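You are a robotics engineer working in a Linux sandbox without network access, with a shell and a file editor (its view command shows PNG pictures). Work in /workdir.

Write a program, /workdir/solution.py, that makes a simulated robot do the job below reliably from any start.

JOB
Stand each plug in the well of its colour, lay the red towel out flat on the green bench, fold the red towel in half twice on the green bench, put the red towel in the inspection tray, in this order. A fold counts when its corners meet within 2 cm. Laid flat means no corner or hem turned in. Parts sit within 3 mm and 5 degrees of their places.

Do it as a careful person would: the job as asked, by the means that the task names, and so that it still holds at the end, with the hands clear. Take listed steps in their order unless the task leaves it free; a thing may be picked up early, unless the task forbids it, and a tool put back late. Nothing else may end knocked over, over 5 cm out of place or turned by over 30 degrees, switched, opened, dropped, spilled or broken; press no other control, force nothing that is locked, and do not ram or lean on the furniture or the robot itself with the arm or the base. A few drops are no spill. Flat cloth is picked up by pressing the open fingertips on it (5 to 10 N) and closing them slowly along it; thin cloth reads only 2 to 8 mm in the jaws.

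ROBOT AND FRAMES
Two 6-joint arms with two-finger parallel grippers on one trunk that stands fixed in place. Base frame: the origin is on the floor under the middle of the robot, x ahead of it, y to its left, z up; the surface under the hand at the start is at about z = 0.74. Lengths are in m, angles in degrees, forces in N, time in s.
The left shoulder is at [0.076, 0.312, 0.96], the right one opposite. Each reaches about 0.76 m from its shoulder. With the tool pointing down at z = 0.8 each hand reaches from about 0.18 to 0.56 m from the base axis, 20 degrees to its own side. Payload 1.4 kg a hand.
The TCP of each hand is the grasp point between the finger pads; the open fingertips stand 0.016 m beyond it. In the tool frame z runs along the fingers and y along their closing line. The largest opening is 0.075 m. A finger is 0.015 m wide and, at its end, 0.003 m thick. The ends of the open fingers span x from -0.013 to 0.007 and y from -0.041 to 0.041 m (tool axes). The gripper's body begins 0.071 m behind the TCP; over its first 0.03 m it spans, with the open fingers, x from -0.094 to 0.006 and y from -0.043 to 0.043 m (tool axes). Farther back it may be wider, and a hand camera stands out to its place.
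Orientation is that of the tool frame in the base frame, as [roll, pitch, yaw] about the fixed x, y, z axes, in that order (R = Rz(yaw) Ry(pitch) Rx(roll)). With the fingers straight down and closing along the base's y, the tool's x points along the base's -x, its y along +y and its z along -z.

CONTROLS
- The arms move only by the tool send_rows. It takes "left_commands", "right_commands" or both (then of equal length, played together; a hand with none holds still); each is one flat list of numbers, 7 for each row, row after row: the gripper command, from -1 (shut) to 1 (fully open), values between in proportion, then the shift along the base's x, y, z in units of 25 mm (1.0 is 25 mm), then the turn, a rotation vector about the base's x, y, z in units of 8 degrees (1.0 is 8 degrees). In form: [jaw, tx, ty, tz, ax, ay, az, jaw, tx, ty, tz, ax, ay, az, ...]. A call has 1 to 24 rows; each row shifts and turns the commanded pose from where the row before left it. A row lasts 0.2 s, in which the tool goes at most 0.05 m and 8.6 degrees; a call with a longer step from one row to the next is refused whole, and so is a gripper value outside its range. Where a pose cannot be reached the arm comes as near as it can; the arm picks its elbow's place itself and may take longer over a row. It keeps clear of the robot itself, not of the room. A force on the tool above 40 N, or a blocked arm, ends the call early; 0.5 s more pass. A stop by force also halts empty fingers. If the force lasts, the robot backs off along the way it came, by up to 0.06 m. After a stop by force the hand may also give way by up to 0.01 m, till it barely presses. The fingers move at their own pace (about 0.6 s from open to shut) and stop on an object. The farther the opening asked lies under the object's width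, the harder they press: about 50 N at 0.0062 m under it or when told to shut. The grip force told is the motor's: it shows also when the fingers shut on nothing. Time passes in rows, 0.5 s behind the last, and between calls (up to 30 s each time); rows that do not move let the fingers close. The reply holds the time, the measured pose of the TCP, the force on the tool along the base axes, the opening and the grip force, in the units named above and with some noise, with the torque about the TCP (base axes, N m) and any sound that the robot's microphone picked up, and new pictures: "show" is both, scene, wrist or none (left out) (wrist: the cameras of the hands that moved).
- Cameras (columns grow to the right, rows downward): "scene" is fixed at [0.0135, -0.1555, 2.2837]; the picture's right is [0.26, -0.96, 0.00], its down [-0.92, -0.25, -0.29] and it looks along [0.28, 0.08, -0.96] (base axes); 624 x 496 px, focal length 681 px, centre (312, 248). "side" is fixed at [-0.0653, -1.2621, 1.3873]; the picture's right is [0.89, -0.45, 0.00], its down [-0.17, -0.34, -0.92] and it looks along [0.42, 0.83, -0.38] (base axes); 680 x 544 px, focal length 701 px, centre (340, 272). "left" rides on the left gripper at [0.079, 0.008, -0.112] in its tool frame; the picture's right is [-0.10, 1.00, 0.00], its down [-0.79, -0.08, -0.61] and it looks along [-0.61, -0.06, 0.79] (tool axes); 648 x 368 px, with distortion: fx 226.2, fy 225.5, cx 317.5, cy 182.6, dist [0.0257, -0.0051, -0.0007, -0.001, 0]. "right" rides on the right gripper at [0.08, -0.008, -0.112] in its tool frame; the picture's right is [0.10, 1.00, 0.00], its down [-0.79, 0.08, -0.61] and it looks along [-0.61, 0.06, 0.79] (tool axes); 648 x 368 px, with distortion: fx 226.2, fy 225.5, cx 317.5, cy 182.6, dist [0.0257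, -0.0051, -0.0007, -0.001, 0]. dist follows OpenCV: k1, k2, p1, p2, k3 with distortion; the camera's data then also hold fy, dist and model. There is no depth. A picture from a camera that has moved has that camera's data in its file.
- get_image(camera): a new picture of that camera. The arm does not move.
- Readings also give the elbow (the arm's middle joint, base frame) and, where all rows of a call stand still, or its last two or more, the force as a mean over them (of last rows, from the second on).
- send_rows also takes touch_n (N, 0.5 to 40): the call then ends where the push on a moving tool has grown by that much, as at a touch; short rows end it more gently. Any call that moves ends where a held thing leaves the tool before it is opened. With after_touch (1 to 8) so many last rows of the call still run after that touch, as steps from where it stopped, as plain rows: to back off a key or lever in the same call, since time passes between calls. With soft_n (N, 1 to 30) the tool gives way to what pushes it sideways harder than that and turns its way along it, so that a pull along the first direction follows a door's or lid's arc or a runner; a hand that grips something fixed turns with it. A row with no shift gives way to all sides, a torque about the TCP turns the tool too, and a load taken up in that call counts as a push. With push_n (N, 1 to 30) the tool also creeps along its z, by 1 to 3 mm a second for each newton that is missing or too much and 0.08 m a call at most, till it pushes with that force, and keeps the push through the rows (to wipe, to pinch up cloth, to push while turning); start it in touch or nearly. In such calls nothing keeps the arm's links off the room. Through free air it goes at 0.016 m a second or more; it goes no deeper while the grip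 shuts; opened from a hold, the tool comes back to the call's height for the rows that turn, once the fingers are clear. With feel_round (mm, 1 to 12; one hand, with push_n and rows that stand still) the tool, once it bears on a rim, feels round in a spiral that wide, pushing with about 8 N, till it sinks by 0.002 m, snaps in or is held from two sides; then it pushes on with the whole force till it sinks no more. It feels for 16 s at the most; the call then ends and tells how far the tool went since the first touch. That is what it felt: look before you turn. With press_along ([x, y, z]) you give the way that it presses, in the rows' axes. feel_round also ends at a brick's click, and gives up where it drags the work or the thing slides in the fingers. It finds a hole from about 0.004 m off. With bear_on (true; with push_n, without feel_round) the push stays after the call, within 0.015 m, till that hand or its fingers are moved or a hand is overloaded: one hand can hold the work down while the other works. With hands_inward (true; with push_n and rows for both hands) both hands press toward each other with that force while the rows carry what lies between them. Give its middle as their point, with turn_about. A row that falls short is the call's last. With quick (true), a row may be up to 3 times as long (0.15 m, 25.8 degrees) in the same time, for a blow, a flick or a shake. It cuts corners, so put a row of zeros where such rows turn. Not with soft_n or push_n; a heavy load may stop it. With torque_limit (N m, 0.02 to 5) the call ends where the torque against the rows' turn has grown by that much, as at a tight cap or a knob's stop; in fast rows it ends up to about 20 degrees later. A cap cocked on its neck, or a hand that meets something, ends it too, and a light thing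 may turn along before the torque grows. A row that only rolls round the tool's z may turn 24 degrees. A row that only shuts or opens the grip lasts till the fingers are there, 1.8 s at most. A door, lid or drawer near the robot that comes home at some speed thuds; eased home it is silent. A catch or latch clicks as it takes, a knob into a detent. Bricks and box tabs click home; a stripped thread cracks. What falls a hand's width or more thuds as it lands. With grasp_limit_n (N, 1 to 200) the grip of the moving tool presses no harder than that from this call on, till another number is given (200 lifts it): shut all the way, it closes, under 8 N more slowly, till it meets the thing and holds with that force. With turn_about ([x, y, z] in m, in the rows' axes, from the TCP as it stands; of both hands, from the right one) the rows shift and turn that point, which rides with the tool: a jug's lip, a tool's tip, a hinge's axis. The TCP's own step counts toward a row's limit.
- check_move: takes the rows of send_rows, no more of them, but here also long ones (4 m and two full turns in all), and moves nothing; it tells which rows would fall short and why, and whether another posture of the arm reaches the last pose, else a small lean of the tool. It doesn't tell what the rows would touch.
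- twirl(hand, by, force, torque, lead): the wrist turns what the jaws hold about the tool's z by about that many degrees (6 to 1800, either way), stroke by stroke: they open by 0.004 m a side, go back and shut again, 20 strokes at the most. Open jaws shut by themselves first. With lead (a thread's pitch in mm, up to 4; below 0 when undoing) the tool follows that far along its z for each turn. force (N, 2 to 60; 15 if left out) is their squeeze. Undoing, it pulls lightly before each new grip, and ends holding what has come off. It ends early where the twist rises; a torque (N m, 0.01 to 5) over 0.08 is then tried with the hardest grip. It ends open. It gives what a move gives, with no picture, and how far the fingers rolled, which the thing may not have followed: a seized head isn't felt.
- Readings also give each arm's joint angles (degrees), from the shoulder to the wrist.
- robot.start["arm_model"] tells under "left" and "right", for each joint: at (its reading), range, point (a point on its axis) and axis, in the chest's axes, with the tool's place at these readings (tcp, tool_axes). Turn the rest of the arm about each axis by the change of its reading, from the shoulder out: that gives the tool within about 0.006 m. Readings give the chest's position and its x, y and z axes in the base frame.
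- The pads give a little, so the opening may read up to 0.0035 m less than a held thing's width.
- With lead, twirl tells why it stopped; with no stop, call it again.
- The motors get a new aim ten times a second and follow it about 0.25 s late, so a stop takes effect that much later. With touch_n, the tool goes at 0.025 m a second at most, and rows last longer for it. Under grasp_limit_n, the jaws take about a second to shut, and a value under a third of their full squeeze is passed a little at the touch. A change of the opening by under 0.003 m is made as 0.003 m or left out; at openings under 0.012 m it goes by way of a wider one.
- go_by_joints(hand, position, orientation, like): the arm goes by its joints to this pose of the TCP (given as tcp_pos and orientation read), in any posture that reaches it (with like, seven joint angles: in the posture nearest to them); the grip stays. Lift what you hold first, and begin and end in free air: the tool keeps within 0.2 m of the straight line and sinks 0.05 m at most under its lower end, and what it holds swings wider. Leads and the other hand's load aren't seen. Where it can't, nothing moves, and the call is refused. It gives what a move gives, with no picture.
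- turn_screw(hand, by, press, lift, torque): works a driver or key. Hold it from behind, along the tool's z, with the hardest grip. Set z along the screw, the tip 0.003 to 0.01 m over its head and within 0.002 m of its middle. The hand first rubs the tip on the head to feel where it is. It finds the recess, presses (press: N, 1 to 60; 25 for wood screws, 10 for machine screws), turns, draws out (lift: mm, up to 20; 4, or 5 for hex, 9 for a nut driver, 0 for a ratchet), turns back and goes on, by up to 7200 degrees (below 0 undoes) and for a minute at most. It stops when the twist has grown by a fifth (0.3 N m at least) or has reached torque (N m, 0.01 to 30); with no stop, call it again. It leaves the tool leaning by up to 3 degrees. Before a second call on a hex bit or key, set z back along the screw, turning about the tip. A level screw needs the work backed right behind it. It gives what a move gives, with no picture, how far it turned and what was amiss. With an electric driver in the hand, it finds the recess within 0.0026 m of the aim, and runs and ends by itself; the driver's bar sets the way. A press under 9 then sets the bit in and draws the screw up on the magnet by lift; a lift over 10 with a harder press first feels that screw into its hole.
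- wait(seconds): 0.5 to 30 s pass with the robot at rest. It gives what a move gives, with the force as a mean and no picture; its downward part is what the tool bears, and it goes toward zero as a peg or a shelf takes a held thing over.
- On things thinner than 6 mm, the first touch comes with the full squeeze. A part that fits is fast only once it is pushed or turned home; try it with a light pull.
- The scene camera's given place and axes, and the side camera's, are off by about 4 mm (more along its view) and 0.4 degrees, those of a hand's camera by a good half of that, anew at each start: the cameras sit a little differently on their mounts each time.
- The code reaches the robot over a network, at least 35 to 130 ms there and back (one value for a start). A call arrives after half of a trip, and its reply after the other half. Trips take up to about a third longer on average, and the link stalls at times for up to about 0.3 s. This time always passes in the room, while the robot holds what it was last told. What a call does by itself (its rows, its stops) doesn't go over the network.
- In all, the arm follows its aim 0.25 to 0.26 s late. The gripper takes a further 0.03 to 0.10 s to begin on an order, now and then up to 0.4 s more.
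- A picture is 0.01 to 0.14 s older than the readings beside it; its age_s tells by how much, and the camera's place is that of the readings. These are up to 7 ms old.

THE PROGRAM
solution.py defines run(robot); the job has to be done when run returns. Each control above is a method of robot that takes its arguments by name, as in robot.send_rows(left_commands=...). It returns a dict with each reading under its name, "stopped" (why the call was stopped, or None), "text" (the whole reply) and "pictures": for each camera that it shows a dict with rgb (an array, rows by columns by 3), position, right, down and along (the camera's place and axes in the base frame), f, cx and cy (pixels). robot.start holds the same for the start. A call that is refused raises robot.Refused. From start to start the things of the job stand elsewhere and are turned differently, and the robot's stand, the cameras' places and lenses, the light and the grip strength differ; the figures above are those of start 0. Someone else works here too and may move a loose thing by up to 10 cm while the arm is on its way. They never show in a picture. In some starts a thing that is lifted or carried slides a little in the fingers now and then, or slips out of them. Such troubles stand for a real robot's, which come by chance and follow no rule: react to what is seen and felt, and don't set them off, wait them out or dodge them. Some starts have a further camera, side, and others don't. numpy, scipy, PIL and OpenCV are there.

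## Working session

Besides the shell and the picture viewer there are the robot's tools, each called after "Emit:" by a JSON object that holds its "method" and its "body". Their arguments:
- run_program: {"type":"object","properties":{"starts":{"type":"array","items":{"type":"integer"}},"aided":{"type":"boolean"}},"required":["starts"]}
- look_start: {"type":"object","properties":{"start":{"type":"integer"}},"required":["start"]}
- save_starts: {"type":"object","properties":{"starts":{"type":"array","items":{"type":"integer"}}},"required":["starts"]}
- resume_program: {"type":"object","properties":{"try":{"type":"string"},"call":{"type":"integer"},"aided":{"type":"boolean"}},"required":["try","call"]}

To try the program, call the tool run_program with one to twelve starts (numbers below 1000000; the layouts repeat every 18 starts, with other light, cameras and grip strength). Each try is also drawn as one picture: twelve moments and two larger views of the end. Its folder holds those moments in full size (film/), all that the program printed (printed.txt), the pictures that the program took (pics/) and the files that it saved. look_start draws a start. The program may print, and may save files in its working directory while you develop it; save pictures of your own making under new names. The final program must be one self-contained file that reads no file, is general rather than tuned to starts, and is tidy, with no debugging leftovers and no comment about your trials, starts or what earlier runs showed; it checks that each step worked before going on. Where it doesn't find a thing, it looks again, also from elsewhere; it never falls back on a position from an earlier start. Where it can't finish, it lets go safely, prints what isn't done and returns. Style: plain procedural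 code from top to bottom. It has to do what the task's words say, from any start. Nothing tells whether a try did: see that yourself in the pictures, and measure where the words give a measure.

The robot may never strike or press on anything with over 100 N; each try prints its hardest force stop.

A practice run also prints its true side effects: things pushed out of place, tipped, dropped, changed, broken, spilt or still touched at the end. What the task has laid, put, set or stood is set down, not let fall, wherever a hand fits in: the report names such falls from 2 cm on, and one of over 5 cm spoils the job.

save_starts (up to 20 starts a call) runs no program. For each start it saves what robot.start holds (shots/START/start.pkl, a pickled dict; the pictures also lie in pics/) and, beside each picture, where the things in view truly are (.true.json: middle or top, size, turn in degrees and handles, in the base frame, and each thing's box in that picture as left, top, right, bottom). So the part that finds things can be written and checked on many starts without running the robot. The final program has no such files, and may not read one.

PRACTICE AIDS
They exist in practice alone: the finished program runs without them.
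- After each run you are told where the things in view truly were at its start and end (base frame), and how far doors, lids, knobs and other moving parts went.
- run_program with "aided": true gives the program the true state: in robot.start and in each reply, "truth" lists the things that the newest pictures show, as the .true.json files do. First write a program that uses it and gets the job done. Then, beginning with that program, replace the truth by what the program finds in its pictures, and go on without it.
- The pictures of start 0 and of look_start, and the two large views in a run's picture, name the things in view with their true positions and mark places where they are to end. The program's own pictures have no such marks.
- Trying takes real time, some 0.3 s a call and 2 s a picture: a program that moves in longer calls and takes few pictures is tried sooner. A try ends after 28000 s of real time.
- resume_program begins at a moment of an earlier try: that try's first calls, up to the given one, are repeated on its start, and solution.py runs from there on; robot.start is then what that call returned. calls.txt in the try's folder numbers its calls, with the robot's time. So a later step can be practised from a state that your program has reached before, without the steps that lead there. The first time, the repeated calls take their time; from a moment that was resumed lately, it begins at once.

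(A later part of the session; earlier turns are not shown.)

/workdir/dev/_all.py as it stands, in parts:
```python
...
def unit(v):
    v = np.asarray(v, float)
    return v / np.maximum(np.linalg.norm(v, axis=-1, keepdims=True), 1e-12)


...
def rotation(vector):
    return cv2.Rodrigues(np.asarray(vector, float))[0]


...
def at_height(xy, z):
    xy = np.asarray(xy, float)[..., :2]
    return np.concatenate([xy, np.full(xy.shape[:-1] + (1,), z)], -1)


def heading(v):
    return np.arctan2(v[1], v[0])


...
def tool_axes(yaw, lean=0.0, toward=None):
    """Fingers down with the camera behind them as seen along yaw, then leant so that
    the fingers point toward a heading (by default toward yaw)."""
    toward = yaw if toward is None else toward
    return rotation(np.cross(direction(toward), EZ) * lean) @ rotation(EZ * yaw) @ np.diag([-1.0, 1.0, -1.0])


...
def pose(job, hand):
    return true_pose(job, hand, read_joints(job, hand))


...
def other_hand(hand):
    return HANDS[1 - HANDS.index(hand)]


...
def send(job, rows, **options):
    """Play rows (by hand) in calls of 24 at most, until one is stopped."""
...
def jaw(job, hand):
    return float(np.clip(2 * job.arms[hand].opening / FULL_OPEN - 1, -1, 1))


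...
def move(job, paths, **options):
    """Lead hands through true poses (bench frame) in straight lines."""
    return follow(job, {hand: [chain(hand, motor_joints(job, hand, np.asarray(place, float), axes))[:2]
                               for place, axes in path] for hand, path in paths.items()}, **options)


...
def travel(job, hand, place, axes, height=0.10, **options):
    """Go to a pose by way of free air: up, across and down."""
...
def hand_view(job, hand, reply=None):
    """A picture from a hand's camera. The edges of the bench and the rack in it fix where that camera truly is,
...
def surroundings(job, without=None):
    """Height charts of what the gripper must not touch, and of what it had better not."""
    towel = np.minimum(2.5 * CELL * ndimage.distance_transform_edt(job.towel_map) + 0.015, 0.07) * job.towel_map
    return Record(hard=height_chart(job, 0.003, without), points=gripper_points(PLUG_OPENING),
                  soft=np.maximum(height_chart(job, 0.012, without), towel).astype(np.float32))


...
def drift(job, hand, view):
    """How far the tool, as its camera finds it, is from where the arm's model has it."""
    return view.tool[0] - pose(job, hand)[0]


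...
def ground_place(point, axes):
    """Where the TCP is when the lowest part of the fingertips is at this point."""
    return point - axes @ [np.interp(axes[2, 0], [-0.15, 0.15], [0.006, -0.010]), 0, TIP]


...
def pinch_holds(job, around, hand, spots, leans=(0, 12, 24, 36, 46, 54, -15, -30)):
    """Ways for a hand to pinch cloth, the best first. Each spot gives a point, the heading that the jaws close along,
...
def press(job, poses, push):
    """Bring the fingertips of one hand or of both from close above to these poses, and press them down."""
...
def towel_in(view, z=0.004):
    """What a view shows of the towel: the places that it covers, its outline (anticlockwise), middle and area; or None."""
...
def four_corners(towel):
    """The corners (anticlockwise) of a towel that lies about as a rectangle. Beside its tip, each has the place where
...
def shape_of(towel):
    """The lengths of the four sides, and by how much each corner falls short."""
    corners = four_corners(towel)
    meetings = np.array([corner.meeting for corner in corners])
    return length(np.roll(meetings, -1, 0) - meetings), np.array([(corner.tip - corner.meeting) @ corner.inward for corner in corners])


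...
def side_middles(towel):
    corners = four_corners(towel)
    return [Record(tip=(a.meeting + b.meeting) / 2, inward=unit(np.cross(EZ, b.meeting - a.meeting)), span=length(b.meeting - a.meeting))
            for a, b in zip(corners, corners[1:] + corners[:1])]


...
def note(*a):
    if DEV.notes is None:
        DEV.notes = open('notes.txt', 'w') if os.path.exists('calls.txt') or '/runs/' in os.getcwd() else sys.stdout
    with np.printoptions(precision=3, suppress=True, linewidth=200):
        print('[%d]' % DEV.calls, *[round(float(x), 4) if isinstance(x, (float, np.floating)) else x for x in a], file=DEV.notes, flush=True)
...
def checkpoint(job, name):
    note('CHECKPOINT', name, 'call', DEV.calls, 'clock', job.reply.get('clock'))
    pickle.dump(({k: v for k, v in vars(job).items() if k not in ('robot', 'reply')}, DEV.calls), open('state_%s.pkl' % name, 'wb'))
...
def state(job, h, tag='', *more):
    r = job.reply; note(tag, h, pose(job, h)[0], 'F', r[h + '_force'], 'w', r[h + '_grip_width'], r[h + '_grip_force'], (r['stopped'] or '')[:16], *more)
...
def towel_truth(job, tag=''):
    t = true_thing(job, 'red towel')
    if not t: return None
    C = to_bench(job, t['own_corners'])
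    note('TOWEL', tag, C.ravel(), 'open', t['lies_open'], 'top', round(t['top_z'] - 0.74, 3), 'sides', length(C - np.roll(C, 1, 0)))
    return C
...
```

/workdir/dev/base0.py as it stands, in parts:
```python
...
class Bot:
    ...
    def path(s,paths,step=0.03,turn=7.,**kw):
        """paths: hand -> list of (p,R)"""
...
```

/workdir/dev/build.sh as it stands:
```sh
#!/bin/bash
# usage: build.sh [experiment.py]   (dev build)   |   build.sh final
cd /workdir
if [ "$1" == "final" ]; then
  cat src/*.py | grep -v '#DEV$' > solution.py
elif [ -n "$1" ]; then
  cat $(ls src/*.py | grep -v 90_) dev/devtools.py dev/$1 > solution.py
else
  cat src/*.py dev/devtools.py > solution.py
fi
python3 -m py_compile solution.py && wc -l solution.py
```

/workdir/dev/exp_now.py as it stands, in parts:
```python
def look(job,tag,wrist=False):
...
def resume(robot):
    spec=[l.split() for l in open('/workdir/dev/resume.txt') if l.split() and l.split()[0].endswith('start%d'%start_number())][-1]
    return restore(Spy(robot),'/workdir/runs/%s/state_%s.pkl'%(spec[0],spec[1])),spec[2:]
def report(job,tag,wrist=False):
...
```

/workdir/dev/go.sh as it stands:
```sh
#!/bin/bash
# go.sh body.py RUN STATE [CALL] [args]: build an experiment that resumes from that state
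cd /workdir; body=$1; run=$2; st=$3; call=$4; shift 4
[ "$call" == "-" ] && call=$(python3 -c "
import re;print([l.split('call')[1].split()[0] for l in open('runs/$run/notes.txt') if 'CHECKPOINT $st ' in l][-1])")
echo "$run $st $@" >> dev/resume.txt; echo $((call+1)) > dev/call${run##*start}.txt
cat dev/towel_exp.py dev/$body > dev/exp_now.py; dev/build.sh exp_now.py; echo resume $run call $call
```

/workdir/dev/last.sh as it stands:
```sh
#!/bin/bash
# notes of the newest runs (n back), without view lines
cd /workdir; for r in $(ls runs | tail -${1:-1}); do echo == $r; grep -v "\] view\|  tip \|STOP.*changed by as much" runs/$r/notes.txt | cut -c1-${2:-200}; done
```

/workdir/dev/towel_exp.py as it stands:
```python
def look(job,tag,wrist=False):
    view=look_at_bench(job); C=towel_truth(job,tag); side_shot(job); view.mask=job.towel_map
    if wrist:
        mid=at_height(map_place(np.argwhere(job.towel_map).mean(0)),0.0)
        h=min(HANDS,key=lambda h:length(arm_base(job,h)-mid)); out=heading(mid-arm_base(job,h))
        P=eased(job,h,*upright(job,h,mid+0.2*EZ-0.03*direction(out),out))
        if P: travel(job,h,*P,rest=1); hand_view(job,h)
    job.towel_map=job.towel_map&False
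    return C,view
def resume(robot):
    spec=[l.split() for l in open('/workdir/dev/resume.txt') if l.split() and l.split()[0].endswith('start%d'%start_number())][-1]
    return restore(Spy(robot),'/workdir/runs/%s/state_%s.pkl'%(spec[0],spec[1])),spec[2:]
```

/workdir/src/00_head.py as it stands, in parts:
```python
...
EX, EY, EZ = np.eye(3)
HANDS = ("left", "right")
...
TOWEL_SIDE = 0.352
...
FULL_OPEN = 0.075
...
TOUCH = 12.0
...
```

View /workdir/dev/a.png

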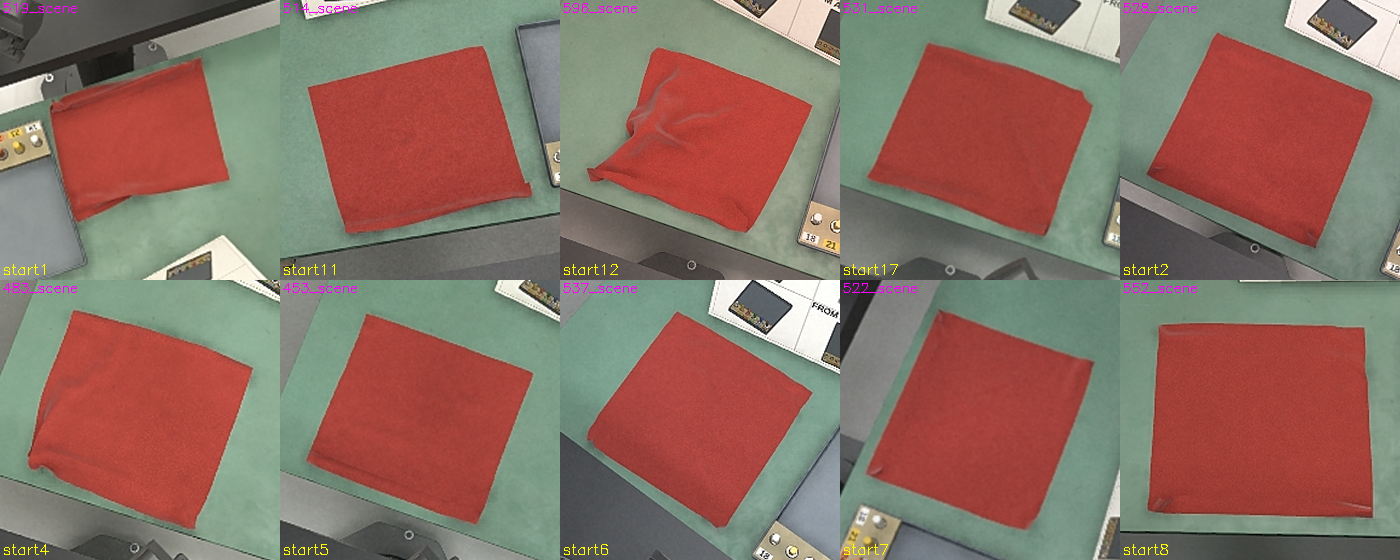

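```bash
cd /workdir; cat > dev/t9_body.py <<'E'
def report(job,tag,wrist=False):
    C,view=look(job,tag,wrist); T=towel_in(view); s,g=shape_of(T)
    note('SHAPE',tag,round(T.area/TOWEL_SIDE**2,3),s*1000,g*1000,'meet',np.array([c.meeting[:2] for c in four_corners(T)]).ravel())
    checkpoint(job,tag); return T
def hover(job,T,h,inset):
    side=max(side_middles(T),key=lambda s:s.inward[0]); along=np.cross(EZ,side.inward); yaw=heading(side.inward)
    axes=tool_axes(yaw,np.radians(-15)); P={}
    for hand,s in zip(HANDS,(1,-1)):
        edge=side.tip+s*(side.span/2-inset)*along
        job.arms[hand].opening=FULL_OPEN
        a=ground_place(edge+0.08*side.inward,axes)
        travel(job,hand,a+0.06*EZ,axes,rest=1); v=hand_view(job,hand); d=drift(job,hand,v); note('drift',d*1000)
        P[hand]=(a-at_height(d,0),axes)
    press(job,P,3)
    z={hand:pose(job,hand)[0][2] for hand in HANDS}; note('touch',[(z[k]-P[k][0][2])*1000 for k in HANDS])
    at=lambda k,gone,up:(at_height(P[k][0]-gone*side.inward,z[k]+up),axes)
    move(job,{k:[at(k,0,0.012)] for k in HANDS},speed=0.05,rest=1)
    move(job,{k:[at(k,0,h)] for k in HANDS},speed=0.02,rest=1)
    for gone in (0.03,0.06,0.085,0.11):
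        move(job,{k:[at(k,gone,h)] for k in HANDS},speed=0.04,rest=1,show='wrist')
        for k in HANDS: state(job,k,'gone',gone,(pose(job,k)[0][2]-z[k])*1000)
        towel_truth(job)
    move(job,{k:[at(k,0.11,0.03),at(k,0.05,0.10)] for k in HANDS},speed=0.08)
def run(robot):
    job,args=resume(robot)
    T=report(job,'begin')
    for k,a in enumerate(args):
        a=a.split(',')
        try: globals()[a[0]](job,T,*map(float,a[1:]))
        except (Slipped,Trouble) as e: note('SLIPPED',repr(e))
        T=report(job,'%s%d'%(a[0],k))
E
dev/go.sh t9_body.py 022_start5 s1 321 hover,0.002,0.05
```

```text
2187 solution.py
resume 022_start5 call 321
```

Emit:
{"method": "resume_program", "body": {"try": "022_start5", "call": 321, "aided": true}}

```text
start 5: the program ran to its end; ended at 575 s after 25 calls; force stops 0; side effects: none; picture: runs/030_start5/film.png
truly, at the start (base frame, m): white setting plug middle [0.359, 0.187, 0.768], turned -33.0 degrees; yellow setting plug middle [0.316, 0.2, 0.768], turned -112.0 degrees; orange setting plug middle [0.542, 0.149, 0.768], turned 27.0 degrees; green setting plug middle [0.463, 0.13, 0.768], turned -95.0 degrees; blue setting plug middle [0.477, 0.247, 0.768], turned -91.0 degrees; black setting plug middle [0.356, 0.131, 0.768], turned -125.0 degrees; red towel middle [0.462, -0.087, 0.76], its own corners [[0.484, -0.096, 0.741], [0.523, -0.2, 0.755], [0.392, -0.033, 0.741], [0.467, 0.024, 0.741]], 21% lying open; green bench top [0.598, -0.18, 0.74], turned -90.0 degrees; inspection tray top [0.497, -0.47, 0.744], turned -90.0 degrees; inspection tray middle [0.458, -0.47, 0.752], turned -90.0 degrees
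truly, at the end (base frame, m): white setting plug middle [0.344, -0.368, 0.776], turned -136.0 degrees; yellow setting plug middle [0.344, -0.408, 0.776], turned -105.0 degrees; orange setting plug middle [0.344, -0.448, 0.776], turned -92.0 degrees; green setting plug middle [0.344, -0.488, 0.776], turned 58.0 degrees; blue setting plug middle [0.344, -0.528, 0.776], turned 134.0 degrees; black setting plug middle [0.344, -0.568, 0.776], turned -46.0 degrees; red towel middle [0.382, -0.014, 0.738], its own corners [[0.221, -0.177, 0.699], [0.55, -0.2, 0.741], [0.56, 0.157, 0.748], [0.236, 0.165, 0.705]], 92% lying open; green bench top [0.598, -0.18, 0.74], turned -90.0 degrees; inspection tray top [0.497, -0.47, 0.744], turned -90.0 degrees
```

```bash
cd /workdir; dev/last.sh 1 220; python3 - <<'E'
import cv2,glob,numpy as np,os
fs=sorted(glob.glob('runs/030_start5/pics/*left.png')+glob.glob('runs/030_start5/pics/*right.png'),key=lambda f:(f[-6],f))
fs=[f for f in fs if '/000_' not in f]; print([os.path.basename(f) for f in fs])
ims=[cv2.resize(cv2.imread(f)[20:300,130:510],(300,221)) for f in fs]
n=len(ims)//2
cv2.imwrite('dev/a.png',np.vstack([np.hstack(ims[:n]),np.hstack(ims[n:2*n])]))
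E
```

```text
== 030_start5
[323] TOWEL begin [-0.292 -0.004  0.003  0.    -0.008  0.001 -0.003  0.348  0.008 -0.308  0.337  0.021] open 0.9 top 0.021 sides [0.342 0.292 0.356 0.305]
[324] SHAPE begin 0.895 [346.117 313.625 349.082 323.627] [3.474 2.887 3.991 4.579] meet [-0.324  0.342 -0.315 -0.004 -0.001 -0.006 -0.     0.343]
[324] CHECKPOINT begin call 324 clock 545.0
[327] drift [ 0.594 -0.426 -0.315]
[330] drift [ 0.31   0.113 -0.006]
[335] touch [np.float64(1.963655517875744), np.float64(0.5226659593993641)]
[338] gone left [-0.279  0.296  0.02 ] F [2.2, -1.1, 0.9] w 0.075 0.0  0.03 0.4593
[338] gone right [-0.273  0.046  0.02 ] F [2.2, 0.8, 0.3] w 0.075 0.0  0.03 0.9512
[338] TOWEL  [-0.309 -0.004  0.003 -0.013 -0.008  0.001 -0.019  0.349  0.008 -0.324  0.337  0.021] open 0.91 top 0.021 sides [0.342 0.296 0.357 0.306]
[339] gone left [-0.309  0.294  0.022] F [1.4, -0.3, -1.1] w 0.075 0.1  0.06 1.5998
[339] gone right [-0.301  0.047  0.02 ] F [2.0, 1.1, -0.4] w 0.075 0.0  0.06 1.5718
[339] TOWEL  [-0.33  -0.003  0.003 -0.035 -0.014  0.001 -0.031  0.343  0.007 -0.336  0.338  0.021] open 0.9 top 0.021 sides [0.342 0.295 0.357 0.305]
[340] gone left [-0.334  0.292  0.022] F [2.2, -0.5, -1.8] w 0.075 0.0  0.085 2.2655
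[340] gone right [-0.327  0.046  0.02 ] F [2.1, 1.4, -1.6] w 0.075 0.0  0.085 1.4987
[340] TOWEL  [-0.343 -0.001  0.004 -0.047 -0.02   0.001 -0.032  0.336  0.007 -0.351  0.334  0.027] open 0.91 top 0.027 sides [0.336 0.297 0.356 0.32 ]
[341] gone left [-0.358  0.292  0.023] F [0.9, -0.4, -1.4] w 0.075 0.0  0.11 2.5114
[341] gone right [-0.352  0.046  0.02 ] F [1.5, 0.3, -0.6] w 0.075 0.1  0.11 1.7759
[341] TOWEL  [-0.388  0.007  0.007 -0.048 -0.02   0.001 -0.036  0.336  0.008 -0.387  0.336  0.017] open 0.92 top 0.02 sides [0.329 0.341 0.356 0.351]
[345] TOWEL hover0 [-0.377  0.003 -0.041 -0.048 -0.02   0.001 -0.038  0.337  0.008 -0.362  0.345 -0.035] open 0.92 top 0.008 sides [0.342 0.332 0.357 0.327]
[346] SHAPE hover0 0.885 [344.104 307.067 349.067 326.606] [8.562 1.654 4.593 3.304] meet [-0.361  0.344 -0.355  0.    -0.048 -0.017 -0.035  0.331]
[346] CHECKPOINT hover0 call 346 clock 574.5
['371_left.png', '382_left.png', '383_left.png', '384_left.png', '385_left.png', '374_right.png', '382_right.png', '383_right.png', '384_right.png', '385_right.png']
```

View /workdir/dev/a.png

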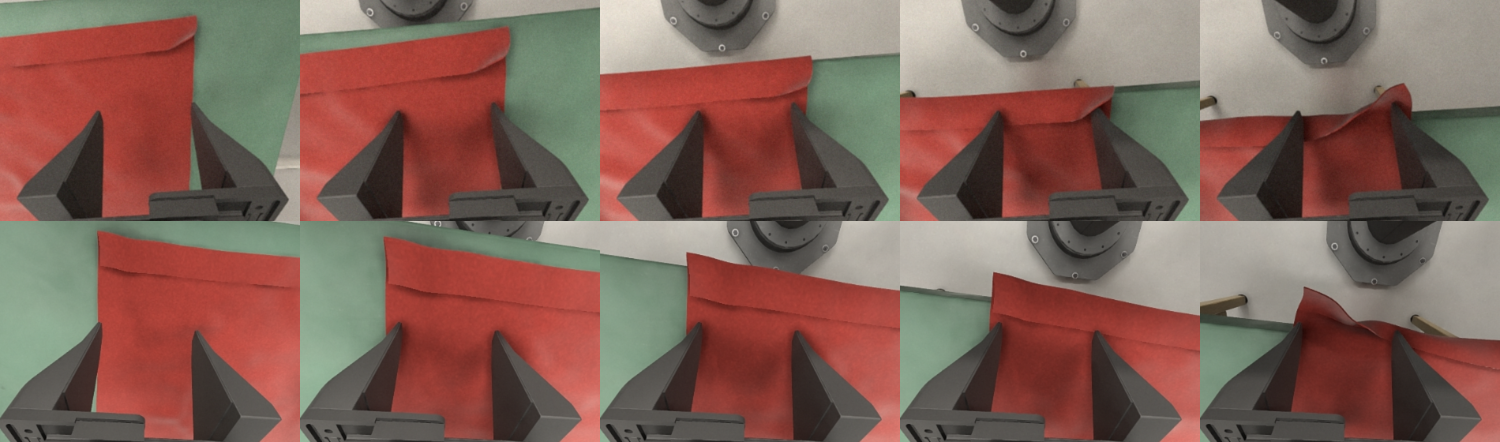

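```bash
cd /workdir; cat > dev/wr.py <<'E'
# wr.py [n back] [w]: strips of the wrist pictures of a run
import cv2,glob,numpy as np,os,sys
r=sorted(os.listdir('/workdir/runs'))[-int(sys.argv[1]) if len(sys.argv)>1 else -1]; W=int(sys.argv[2]) if len(sys.argv)>2 else 250
rows=[]
for c in ('left','right'):
    fs=[f for f in sorted(glob.glob(f'/workdir/runs/{r}/pics/*{c}.png')) if '/000_' not in f]
    ims=[cv2.resize(cv2.imread(f)[0:300,110:530],(W,W*5//7),interpolation=cv2.INTER_AREA) for f in fs]
    for i,f in zip(ims,fs): cv2.putText(i,os.path.basename(f)[:-4],(2,12),0,0.4,(255,0,255),1)
    n=1500//W
    for k in range(0,len(ims),n): rows.append(np.hstack((ims[k:k+n]+[np.zeros_like(ims[0])]*n)[:n]))
cv2.imwrite('/workdir/dev/a.png',np.vstack(rows))
E
dev/go.sh t9_body.py 022_start5 s1 321 hover,0.005,0.06
```

```text
2187 solution.py
resume 022_start5 call 321
```

Emit:
{"method": "resume_program", "body": {"try": "022_start5", "call": 321, "aided": true}}

```text
start 5: the program ran to its end; ended at 574 s after 24 calls; force stops 0; side effects: none; picture: runs/031_start5/film.png
truly, at the start (base frame, m): white setting plug middle [0.359, 0.187, 0.768], turned -33.0 degrees; yellow setting plug middle [0.316, 0.2, 0.768], turned -112.0 degrees; orange setting plug middle [0.542, 0.149, 0.768], turned 27.0 degrees; green setting plug middle [0.463, 0.13, 0.768], turned -95.0 degrees; blue setting plug middle [0.477, 0.247, 0.768], turned -91.0 degrees; black setting plug middle [0.356, 0.131, 0.768], turned -125.0 degrees; red towel middle [0.462, -0.087, 0.76], its own corners [[0.484, -0.096, 0.741], [0.523, -0.2, 0.755], [0.392, -0.033, 0.741], [0.467, 0.024, 0.741]], 21% lying open; green bench top [0.598, -0.18, 0.74], turned -90.0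 degrees; inspection tray top [0.497, -0.47, 0.744], turned -90.0 degrees; inspection tray middle [0.458, -0.47, 0.752], turned -90.0 degrees
truly, at the end (base frame, m): white setting plug middle [0.344, -0.368, 0.776], turned -136.0 degrees; yellow setting plug middle [0.344, -0.408, 0.776], turned -105.0 degrees; orange setting plug middle [0.344, -0.448, 0.776], turned -92.0 degrees; green setting plug middle [0.344, -0.488, 0.776], turned 58.0 degrees; blue setting plug middle [0.344, -0.528, 0.776], turned 134.0 degrees; black setting plug middle [0.344, -0.568, 0.776], turned -46.0 degrees; red towel middle [0.405, 0.001, 0.741], its own corners [[0.3, -0.183, 0.743], [0.593, -0.162, 0.741], [0.558, 0.193, 0.748], [0.219, 0.145, 0.748]], 91% lying open; green bench top [0.598, -0.18, 0.74], turned -90.0 degrees; inspection tray top [0.497, -0.47, 0.744], turned -90.0 degrees
```

```bash
cd /workdir; dev/last.sh 1 170 | tail -18; python3 dev/wr.py 1 280
```

```text
[327] drift [ 0.5   -0.499 -0.342]
[330] drift [ 0.57   0.083 -0.142]
[334] touch [np.float64(1.514834812282255), np.float64(0.4329035562293179)]
[337] gone left [-0.279  0.286  0.024] F [2.4, -1.2, -0.7] w 0.075 0.1  0.03 4.1483
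[337] gone right [-0.273  0.056  0.023] F [2.2, 0.9, -0.9] w 0.075 0.1  0.03 4.9282
[337] TOWEL  [-0.292 -0.004  0.003  0.    -0.008  0.001 -0.003  0.348  0.008 -0.308  0.338  0.021] open 0.9 top 0.021 sides [0.343 0.292 0.356 0.305]
[338] gone left [-0.308  0.283  0.025] F [2.1, -1.0, -1.2] w 0.075 0.1  0.06 5.7035
[338] gone right [-0.302  0.057  0.024] F [2.1, 1.1, -1.3] w 0.075 0.0  0.06 5.1288
[338] TOWEL  [-0.294 -0.005  0.003  0.    -0.008  0.001 -0.004  0.348  0.008 -0.328  0.337  0.015] open 0.9 top 0.015 sides [0.344 0.294 0.356 0.324]
[339] gone left [-0.333  0.282  0.024] F [1.3, -0.5, -0.1] w 0.075 0.1  0.085 4.5851
[339] gone right [-0.328  0.056  0.023] F [1.6, 0.3, -0.6] w 0.075 0.0  0.085 4.8563
[339] TOWEL  [-0.297 -0.004  0.004 -0.002  0.004  0.001 -0.021  0.36   0.008 -0.357  0.333  0.015] open 0.92 top 0.017 sides [0.342 0.295 0.357 0.337]
[340] gone left [-0.359  0.282  0.024] F [1.7, -0.3, -0.1] w 0.075 0.0  0.11 4.1346
[340] gone right [-0.351  0.055  0.024] F [1.6, 0.7, -0.3] w 0.075 0.1  0.11 5.9727
[340] TOWEL  [-0.298 -0.003  0.003 -0.005  0.018  0.001 -0.04   0.373  0.008 -0.378  0.322 -0.013] open 0.92 top 0.018 sides [0.335 0.294 0.357 0.342]
[344] TOWEL hover0 [-0.298 -0.003  0.003 -0.005  0.018  0.001 -0.04   0.373  0.008 -0.379  0.325  0.008] open 0.91 top 0.018 sides [0.338 0.294 0.357 0.342]
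[345] SHAPE hover0 0.904 [348.55  326.027 348.226 314.411] [ 3.869  3.739 -1.61   1.79 ] meet [-0.006  0.021 -0.036  0.369 -0.361  0.34  -0.319 -0.005]
[345] CHECKPOINT hover0 call 345 clock 573.4
```

View /workdir/dev/a.png

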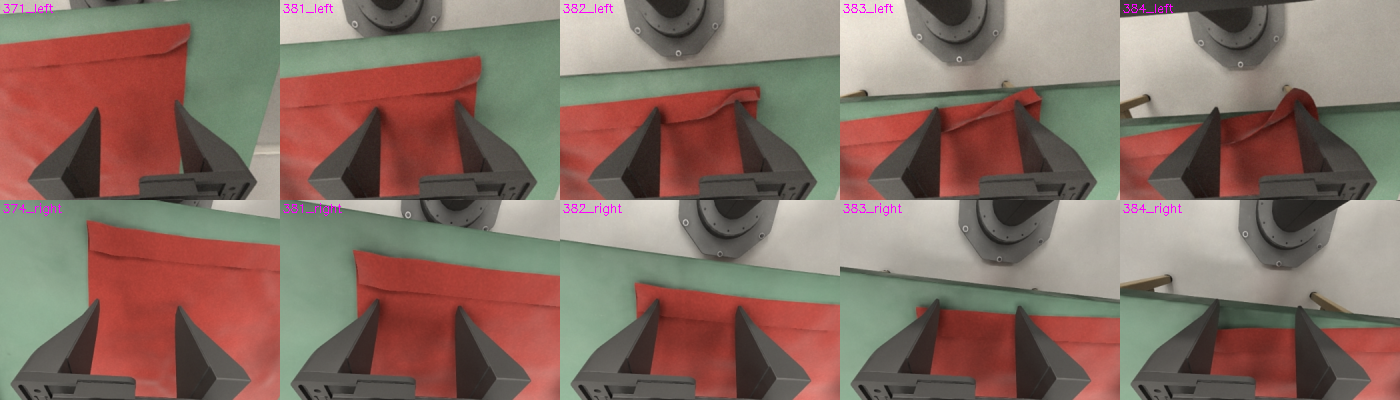

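```bash
cd /workdir; python3 - <<'E'
s=open('dev/t9_body.py').read()
new='''
def put_on(job,hand,point,yaw,lean,push,opening=FULL_OPEN,**o):
    axes=tool_axes(yaw,np.radians(lean)); a=ground_place(point,axes); job.arms[hand].opening=opening
    travel(job,hand,a+0.03*EZ,axes,rest=1,height=0.06)
    move(job,{hand:[(a+0.001*EZ,axes)]},speed=0.04,touch_n=TOUCH)
    send(job,{hand:[[jaw(job,hand),0,0,0,0,0,0]]*4},push_n=push,press_along=[0,0,-1],**o); state(job,hand,'on',(pose(job,hand)[0]-a)*1000)
def lift(job,hand):
    p,a=pose(job,hand); move(job,{hand:[(p+0.06*EZ,a)]},speed=0.08)
def pinned(job,T,push,pinpush):
    side=max(side_middles(T),key=lambda s:s.inward[0]); along=np.cross(EZ,side.inward)
    for hand,s,offs in (('left',1,(0.125,0.0)),('right',-1,(0.125,))):
        other=other_hand(hand); pin=side.tip+0.24*side.inward+s*0.02*along
        hold=pinch_holds(job,surroundings(job),other,[Record(point=pin,closing=heading(along),opening=FULL_OPEN,cost=0)])[0]
        put_on(job,other,pin,hold.yaw,np.degrees(np.arcsin(-hold.axes[2,0])),pinpush,bear_on=True)
        for off in offs:
            edge=side.tip+s*off*along; way=unit(edge-pin)
            put_on(job,hand,edge-0.07*way,heading(-way),-15,push)
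            for n in (4,4,4,4):
                send(job,{hand:[[1,*job.frame@way*0.25,0,0,0]]*n},push_n=push,press_along=[0,0,-1],show='wrist'); state(job,hand,'gone'); towel_truth(job)
            lift(job,hand)
        lift(job,other)
def run(robot):'''
s=s.replace('def run(robot):',new.lstrip('\n'))
open('dev/t9_body.py','w').write(s)
E
dev/go.sh t9_body.py 022_start5 s1 321 pinned,2,15
```

```text
2207 solution.py
resume 022_start5 call 321
```

Emit:
{"method": "resume_program", "body": {"try": "022_start5", "call": 321, "aided": true}}

```text
start 5: the program ran to its end; ended at 624 s after 50 calls; force stops 0; side effects: kt towel on the floor; picture: runs/032_start5/film.png
truly, at the start (base frame, m): white setting plug middle [0.359, 0.187, 0.768], turned -33.0 degrees; yellow setting plug middle [0.316, 0.2, 0.768], turned -112.0 degrees; orange setting plug middle [0.542, 0.149, 0.768], turned 27.0 degrees; green setting plug middle [0.463, 0.13, 0.768], turned -95.0 degrees; blue setting plug middle [0.477, 0.247, 0.768], turned -91.0 degrees; black setting plug middle [0.356, 0.131, 0.768], turned -125.0 degrees; red towel middle [0.462, -0.087, 0.76], its own corners [[0.484, -0.096, 0.741], [0.523, -0.2, 0.755], [0.392, -0.033, 0.741], [0.467, 0.024, 0.741]], 21% lying open; green bench top [0.598, -0.18, 0.74], turned -90.0 degrees; inspection tray top [0.497, -0.47, 0.744], turned -90.0 degrees; inspection tray middle [0.458, -0.47, 0.752], turned -90.0 degrees
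truly, at the end (base frame, m): white setting plug middle [0.344, -0.368, 0.776], turned -136.0 degrees; yellow setting plug middle [0.344, -0.408, 0.776], turned -105.0 degrees; orange setting plug middle [0.344, -0.448, 0.776], turned -92.0 degrees; green setting plug middle [0.344, -0.488, 0.776], turned 58.0 degrees; blue setting plug middle [0.344, -0.528, 0.776], turned 134.0 degrees; black setting plug middle [0.344, -0.568, 0.776], turned -46.0 degrees; red towel middle [0.283, 0.085, 0.014], its own corners [[0.199, -0.107, 0.055], [0.402, -0.058, 0.001], [0.341, 0.273, 0.05], [0.205, 0.231, 0.001]], 50% lying open; green bench top [0.598, -0.18, 0.74], turned -90.0 degrees; inspection tray top [0.497, -0.47, 0.744], turned -90.0 degrees
```

```bash
cd /workdir; dev/last.sh 1 150 | tail -38; python3 dev/wr.py 1 250
```

```text
== 032_start5
[323] TOWEL begin [-0.292 -0.004  0.003  0.    -0.008  0.001 -0.003  0.348  0.008 -0.308  0.337  0.021] open 0.9 top 0.021 sides [0.342 0.292 0.356 0.
[324] SHAPE begin 0.895 [346.117 313.616 349.082 323.606] [3.474 2.887 3.985 4.564] meet [-0.324  0.342 -0.315 -0.004 -0.001 -0.006 -0.     0.343]
[324] CHECKPOINT begin call 324 clock 545.0
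[328] on right [-0.073  0.198  0.014] F [-2.9, -0.1, 10.6] w 0.075 0.1  [11.985  2.473 -2.295]
[335] on left [-0.263  0.269  0.02 ] F [0.1, 0.3, 4.9] w 0.075 0.1  [-0.407 -0.682  1.988]
[336] gone left [-0.288  0.281  0.02 ] F [3.4, -2.5, 5.5] w 0.075 0.1 
[336] TOWEL  [-0.301  0.008  0.003 -0.008  0.008  0.001 -0.016  0.363  0.008 -0.32   0.353  0.021] open 0.9 top 0.021 sides [0.346 0.293 0.355 0.304]
[337] gone left [-0.311  0.29   0.02 ] F [3.3, -1.6, 4.8] w 0.075 0.0 
[337] TOWEL  [-0.322  0.017  0.003 -0.029  0.02   0.001 -0.04   0.375  0.008 -0.35   0.361  0.021] open 0.91 top 0.021 sides [0.346 0.293 0.355 0.311]
[338] gone left [-0.335  0.3    0.02 ] F [2.7, -0.4, 4.8] w 0.075 0.0 
[338] TOWEL  [-0.356  0.027 -0.058 -0.055  0.028  0.001 -0.064  0.383  0.008 -0.353  0.374 -0.058] open 0.84 top 0.008 sides [0.347 0.307 0.355 0.297]
[339] gone left [-0.358  0.31   0.019] F [3.3, -2.1, 3.9] w 0.075 0.0 
[339] TOWEL  [-0.37   0.036 -0.069 -0.072  0.042  0.001 -0.088  0.397  0.008 -0.336  0.378 -0.083] open 0.8 top 0.008 sides [0.344 0.306 0.355 0.265]
[344] on left [-0.255  0.176  0.02 ] F [-1.3, 1.8, 3.7] w 0.075 0.0  [-0.006 -0.791  1.974]
[345] gone left [-0.282  0.175  0.02 ] F [3.2, -1.8, 5.2] w 0.075 0.2 
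[345] TOWEL  [-0.35   0.039 -0.101 -0.1    0.042  0.001 -0.112  0.396  0.008 -0.351  0.382 -0.107] open 0.71 top 0.008 sides [0.343 0.27  0.354 0.266]
[346] gone left [-0.306  0.172  0.02 ] F [4.0, -1.5, 5.4] w 0.075 0.1 
[346] TOWEL  [-0.383  0.037 -0.116 -0.124  0.04   0.001 -0.137  0.395  0.008 -0.349  0.38  -0.133] open 0.65 top 0.008 sides [0.345 0.284 0.355 0.255]
[347] gone left [-0.332  0.17   0.02 ] F [3.8, -2.9, 5.4] w 0.075 0.0 
[347] TOWEL  [-0.358  0.037 -0.145 -0.148  0.039  0.001 -0.162  0.392  0.007 -0.336  0.368 -0.158] open 0.6 top 0.007 sides [0.332 0.256 0.353 0.241]
[348] gone left [-0.356  0.164  0.019] F [3.5, -1.4, 3.9] w 0.075 0.2 
[348] TOWEL  [-0.364  0.015 -0.166 -0.168  0.041  0.001 -0.205  0.396  0.008 -0.353  0.353 -0.2  ] open 0.51 top 0.008 sides [0.34  0.259 0.357 0.259]
[354] on left [-0.083  0.156  0.015] F [-7.9, 5.0, 17.7] w 0.0746 0.1  [ 0.302  0.571 -1.567]
[361] on right [-0.257  0.072  0.017] F [-0.3, -0.5, 5.1] w 0.075 0.0  [ 0.213  0.398 -0.666]
[362] gone right [-0.261  0.071  0.016] F [5.5, 5.8, 9.7] w 0.075 0.0 
[362] TOWEL  [-0.399  0.073 -0.685 -0.196  0.122 -0.739 -0.257  0.453 -0.69  -0.393  0.411 -0.739] open 0.5 top -0.685 sides [0.342 0.216 0.34  0.151]
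[363] gone right [-0.298  0.05   0.021] F [1.3, 0.9, -1.4] w 0.075 0.1 
[363] TOWEL  [-0.399  0.073 -0.685 -0.196  0.122 -0.739 -0.257  0.453 -0.69  -0.393  0.411 -0.739] open 0.5 top -0.685 sides [0.342 0.216 0.34  0.151]
[364] gone right [-0.323  0.038  0.019] F [1.4, 1.0, -1.0] w 0.075 0.0 
[364] TOWEL  [-0.399  0.073 -0.685 -0.196  0.122 -0.739 -0.257  0.453 -0.69  -0.393  0.411 -0.739] open 0.5 top -0.685 sides [0.342 0.216 0.34  0.151]
[365] gone right [-0.334  0.034  0.016] F [6.7, 0.5, 12.1] w 0.0746 0.0 
[365] TOWEL  [-0.399  0.073 -0.685 -0.196  0.122 -0.739 -0.257  0.453 -0.69  -0.393  0.411 -0.739] open 0.5 top -0.685 sides [0.342 0.216 0.34  0.151]
[370] TOWEL pinned0 [-0.399  0.073 -0.685 -0.196  0.122 -0.739 -0.257  0.453 -0.69  -0.393  0.411 -0.739] open 0.5 top -0.685 sides [0.342 0.216 0.34 
[371] SHAPE pinned0 0.055 [ 45.25  101.238 320.699 182.666] [-51.873 -43.718   7.372  68.552] meet [-0.387  0.201 -0.384  0.156 -0.357  0.058 -0.346  
[371] CHECKPOINT pinned0 call 371 clock 624.0
```

View /workdir/dev/a.png

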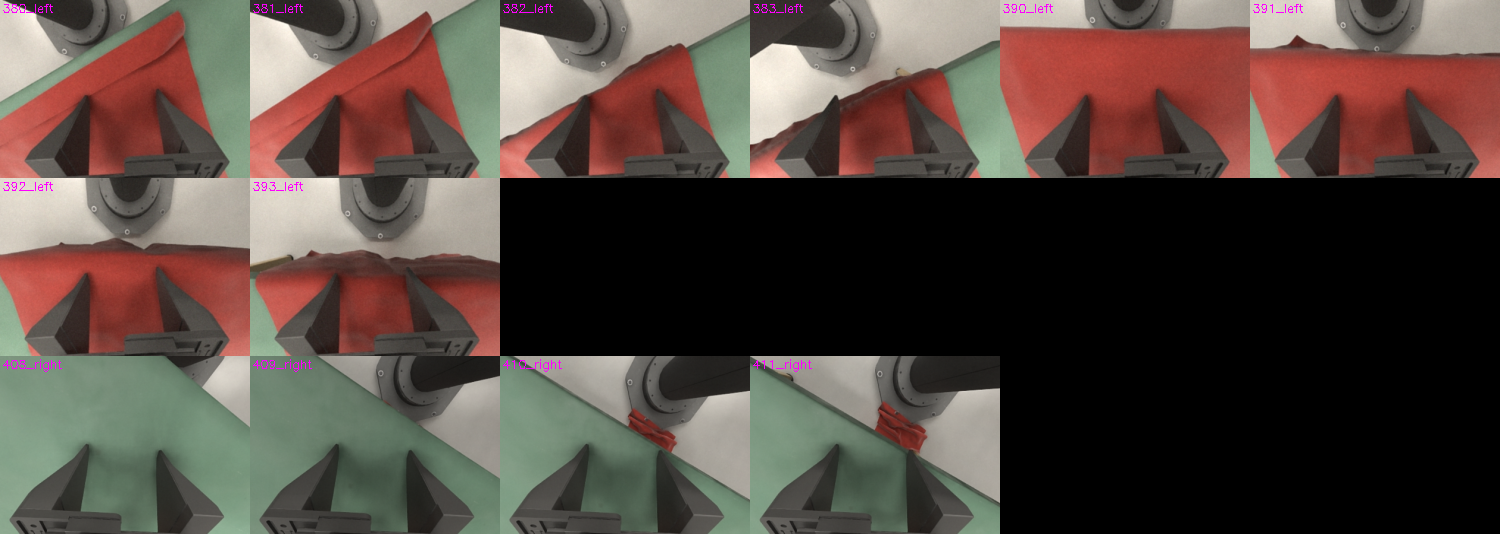

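```bash
cd /workdir; sed -n '326,340p' runs/032_start5/calls.txt | cut -c1-170
```

```text
326 550.2 s send_rows
327 551.9 s send_rows
328 553.3 s send_rows
329 554.7 s send_rows
330 560.1 s send_rows
331 561.5 s send_rows
332 564.2 s send_rows
333 565.2 s send_rows
334 566.9 s send_rows
335 568.3 s send_rows
336 569.7 s send_rows
337 571.0 s send_rows
338 572.4 s send_rows
339 573.8 s send_rows
340 575.2 s send_rows
```

```bash
cd /workdir; python3 - <<'E'
s=open('dev/t9_body.py').read()
s=s.replace("pinpush,bear_on=True)\n","pinpush,bear_on=True); job.arms[other].least_width=1e-4\n").replace("        lift(job,other)\n","        job.arms[other].least_width=-1; lift(job,other)\n")
s=s.replace("state(job,hand,'gone'); towel_truth(job)\n            lift","state(job,hand,'gone',job.reply[other+'_force']); C=towel_truth(job)\n                if C[:,2].min()<-0.05: return\n            lift")
open('dev/t9_body.py','w').write(s)
E
dev/go.sh t9_body.py 022_start5 s1 321 pinned,2,15
```

```text
2208 solution.py
resume 022_start5 call 321
```

Emit:
{"method": "resume_program", "body": {"try": "022_start5", "call": 321, "aided": true}}

```text
start 5: the program ran to its end; ended at 611 s after 48 calls; force stops 0; side effects: none; picture: runs/033_start5/film.png
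truly, at the start (base frame, m): white setting plug middle [0.359, 0.187, 0.768], turned -33.0 degrees; yellow setting plug middle [0.316, 0.2, 0.768], turned -112.0 degrees; orange setting plug middle [0.542, 0.149, 0.768], turned 27.0 degrees; green setting plug middle [0.463, 0.13, 0.768], turned -95.0 degrees; blue setting plug middle [0.477, 0.247, 0.768], turned -91.0 degrees; black setting plug middle [0.356, 0.131, 0.768], turned -125.0 degrees; red towel middle [0.462, -0.087, 0.76], its own corners [[0.484, -0.096, 0.741], [0.523, -0.2, 0.755], [0.392, -0.033, 0.741], [0.467, 0.024, 0.741]], 21% lying open; green bench top [0.598, -0.18, 0.74], turned -90.0 degrees; inspection tray top [0.497, -0.47, 0.744], turned -90.0 degrees; inspection tray middle [0.458, -0.47, 0.752], turned -90.0 degrees
truly, at the end (base frame, m): white setting plug middle [0.344, -0.368, 0.776], turned -136.0 degrees; yellow setting plug middle [0.344, -0.408, 0.776], turned -105.0 degrees; orange setting plug middle [0.344, -0.448, 0.776], turned -92.0 degrees; green setting plug middle [0.344, -0.488, 0.776], turned 58.0 degrees; blue setting plug middle [0.344, -0.528, 0.776], turned 134.0 degrees; black setting plug middle [0.344, -0.568, 0.776], turned -46.0 degrees; red towel middle [0.461, -0.01, 0.742], its own corners [[0.343, -0.184, 0.743], [0.635, -0.183, 0.741], [0.63, 0.164, 0.748], [0.327, 0.157, 0.762]], 89% lying open; green bench top [0.598, -0.18, 0.74], turned -90.0 degrees; inspection tray top [0.497, -0.47, 0.744], turned -90.0 degrees; inspection leaflet middle [0.795, -0.274, 0.873], turned -98.0 degrees
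```

```bash
cd /workdir; dev/last.sh 1 130 | tail -36; python3 dev/wr.py 1 250
```

```text
[323] TOWEL begin [-0.292 -0.004  0.003  0.    -0.008  0.001 -0.003  0.348  0.008 -0.308  0.337  0.021] open 0.9 top 0.021 sides [
[324] SHAPE begin 0.895 [346.117 313.616 349.082 323.606] [3.474 2.887 3.985 4.564] meet [-0.324  0.342 -0.315 -0.004 -0.001 -0.00
[324] CHECKPOINT begin call 324 clock 545.0
[328] on right [-0.072  0.199  0.014] F [-3.7, -1.5, 13.0] w 0.075 0.1  [12.961  2.887 -2.329]
[329] STOP stopped in row 10 (left hand): the arm was blocked (arm near the other arm); the commanded pose is now the mea
[332] on left [-0.274  0.306  0.129] F [-1.7, 1.7, 2.1] w 0.075 0.0  [-10.667  35.79  111.053]
[333] gone left [-0.297  0.316  0.122] F [2.3, -1.9, -0.8] w 0.075 0.1  [-2.2, 0.0, 16.4]
[333] TOWEL  [-0.278  0.004  0.003  0.015 -0.006  0.001  0.019  0.351  0.006 -0.286  0.345  0.021] open 0.9 top 0.021 sides [0.342
[334] gone left [-0.32   0.325  0.118] F [3.3, -1.8, -0.9] w 0.075 0.0  [-2.1, -0.1, 15.4]
[334] TOWEL  [-0.278  0.004  0.003  0.015 -0.006  0.001  0.019  0.351  0.006 -0.286  0.345  0.021] open 0.9 top 0.021 sides [0.342
[335] gone left [-0.343  0.335  0.115] F [2.7, -0.5, -0.8] w 0.075 0.1  [-2.0, -0.4, 15.8]
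[335] TOWEL  [-0.278  0.004  0.003  0.015 -0.006  0.001  0.019  0.351  0.006 -0.286  0.345  0.021] open 0.9 top 0.021 sides [0.342
[336] gone left [-0.366  0.344  0.111] F [2.7, 0.1, -0.4] w 0.075 0.0  [-3.2, 0.4, 15.6]
[336] TOWEL  [-0.278  0.004  0.003  0.015 -0.006  0.001  0.019  0.351  0.006 -0.286  0.345  0.021] open 0.9 top 0.021 sides [0.342
[341] on left [-0.314  0.276  0.151] F [-0.5, 1.5, 2.4] w 0.075 0.1  [-58.356  99.541 132.698]
[342] gone left [-0.332  0.277  0.148] F [1.7, 1.0, 1.3] w 0.075 0.1  [-4.6, -2.7, 16.4]
[342] TOWEL  [-0.273  0.005  0.003  0.019 -0.007  0.001  0.026  0.35   0.006 -0.279  0.345  0.021] open 0.9 top 0.021 sides [0.341
[343] gone left [-0.354  0.271  0.141] F [3.5, -2.0, 0.6] w 0.075 0.2  [-1.9, -0.1, 15.1]
[343] TOWEL  [-0.273  0.005  0.003  0.02  -0.008  0.001  0.026  0.35   0.006 -0.279  0.345  0.021] open 0.9 top 0.021 sides [0.341
[344] gone left [-0.378  0.269  0.137] F [2.6, -1.7, -0.9] w 0.075 0.0  [-2.5, -0.5, 16.7]
[344] TOWEL  [-0.273  0.005  0.003  0.02  -0.008  0.001  0.026  0.35   0.006 -0.279  0.345  0.021] open 0.9 top 0.021 sides [0.341
[345] gone left [-0.402  0.266  0.133] F [0.4, -0.9, -1.8] w 0.075 0.2  [-2.0, -1.1, 15.7]
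[345] TOWEL  [-0.273  0.005  0.003  0.02  -0.008  0.001  0.026  0.35   0.006 -0.279  0.345  0.021] open 0.9 top 0.021 sides [0.341
[354] on left [-0.072  0.153  0.016] F [-2.8, -0.3, 12.7] w 0.075 0.1  [11.668 -2.6   -0.349]
[358] on right [-0.234  0.02   0.107] F [1.2, -2.2, 3.4] w 0.075 0.0  [ 23.473 -51.53   89.013]
[359] gone right [-0.232  0.021  0.104] F [4.0, -0.9, 1.7] w 0.075 0.2  [-2.9, -0.7, 16.6]
[359] TOWEL  [-0.256 -0.004  0.003  0.038 -0.01   0.001  0.033  0.347  0.007 -0.271  0.337  0.021] open 0.9 top 0.021 sides [0.342
[360] gone right [-0.231  0.021  0.103] F [4.2, -1.6, 1.9] w 0.075 0.1  [-2.2, 1.5, 15.5]
[360] TOWEL  [-0.256 -0.004  0.003  0.038 -0.01   0.001  0.033  0.347  0.007 -0.271  0.337  0.021] open 0.9 top 0.021 sides [0.342
[361] gone right [-0.231  0.021  0.102] F [3.3, -0.9, 1.8] w 0.075 0.1  [-2.0, 0.7, 14.8]
[361] TOWEL  [-0.256 -0.004  0.003  0.038 -0.01   0.001  0.033  0.347  0.007 -0.271  0.337  0.021] open 0.9 top 0.021 sides [0.342
[362] gone right [-0.231  0.021  0.101] F [3.8, -0.2, 1.6] w 0.075 0.2  [-3.3, 0.6, 15.4]
[362] TOWEL  [-0.256 -0.004  0.003  0.038 -0.01   0.001  0.033  0.347  0.007 -0.271  0.337  0.021] open 0.9 top 0.021 sides [0.342
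[368] TOWEL pinned0 [-0.255 -0.004  0.003  0.037 -0.003  0.001  0.032  0.344  0.008 -0.271  0.337  0.022] open 0.89 top 0.022 side
[369] SHAPE pinned0 0.316 [ 27.616 126.225 298.575 346.512] [-108.022  -84.37   -70.198   -1.379] meet [-0.238  0.211 -0.251  0.18
[369] CHECKPOINT pinned0 call 369 clock 611.0
```

View /workdir/dev/a.png

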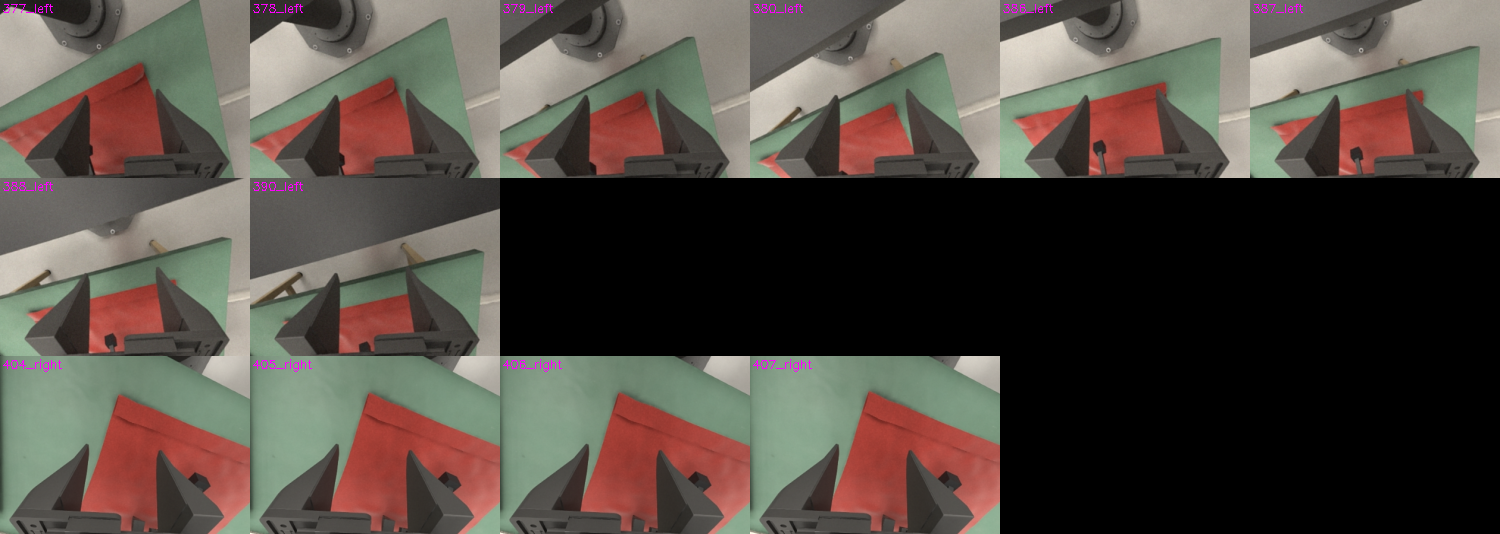

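```bash
cd /workdir; python3 - <<'E'
s=open('dev/t9_body.py').read()
new='''
def spreadjaw(job,T,push,dip,*offs):
    side=max(side_middles(T),key=lambda s:s.inward[0]); along=np.cross(EZ,side.inward)
    for group in ((offs[0],-offs[0]),)+tuple((o,) for o in offs[1:]):
        P={}
        for off in group:
            edge=side.tip+off*along; col=T.points[np.abs((T.points-edge)@along)<0.008]@side.inward
            w=TOWEL_SIDE-np.ptp(col); edge=edge+(col.min()-edge@side.inward)*side.inward; note('strip',off,w)
            spot=Record(point=edge+(w+0.02)*side.inward,closing=heading(side.inward),opening=0.012,cost=0)
            hold=min((h for hand in HANDS if hand not in P and (len(group)==1 or (hand=='left')==(off>0)) for h in pinch_holds(job,surroundings(job),hand,[spot])),key=lambda h:h.cost)
            axes=rotation(np.cross(side.inward,EZ)*-np.radians(dip))@hold.axes; hand=hold.hand
            a=ground_place(spot.point,axes); job.arms[hand].opening=0.012
            travel(job,hand,a+0.05*EZ,axes,rest=1); P[hand]=(a,axes); note(hand,np.degrees(hold.yaw),axes[2,1]*np.sign(axes[:,1]@side.inward))
        press(job,P,push)
        for hand in P: state(job,hand,'on',(pose(job,hand)[0]-P[hand][0])*1000)
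        for lo,hi in ((0.012,0.033),(0.033,0.054),(0.054,0.075)):
            rows=[[2*w/FULL_OPEN-1,*job.frame@side.inward*-0.5*0.007/0.025,0,0,0] for w in np.linspace(lo,hi,4)[1:]]
            send(job,{hand:rows for hand in P},push_n=push,press_along=[0,0,-1],show='wrist')
            for hand in P: state(job,hand,'open'); job.arms[hand].opening=hi
            towel_truth(job)
        move(job,{hand:[(pose(job,hand)[0]+0.06*EZ,P[hand][1])] for hand in P},speed=0.08,rest=1,show='wrist'); towel_truth(job)
def run(robot):'''
s=s.replace('def run(robot):',new.lstrip('\n'))
open('dev/t9_body.py','w').write(s)
E
dev/go.sh t9_body.py 022_start5 s1 321 spreadjaw,3,1,0.145,0.0
```

```text
2228 solution.py
resume 022_start5 call 321
```

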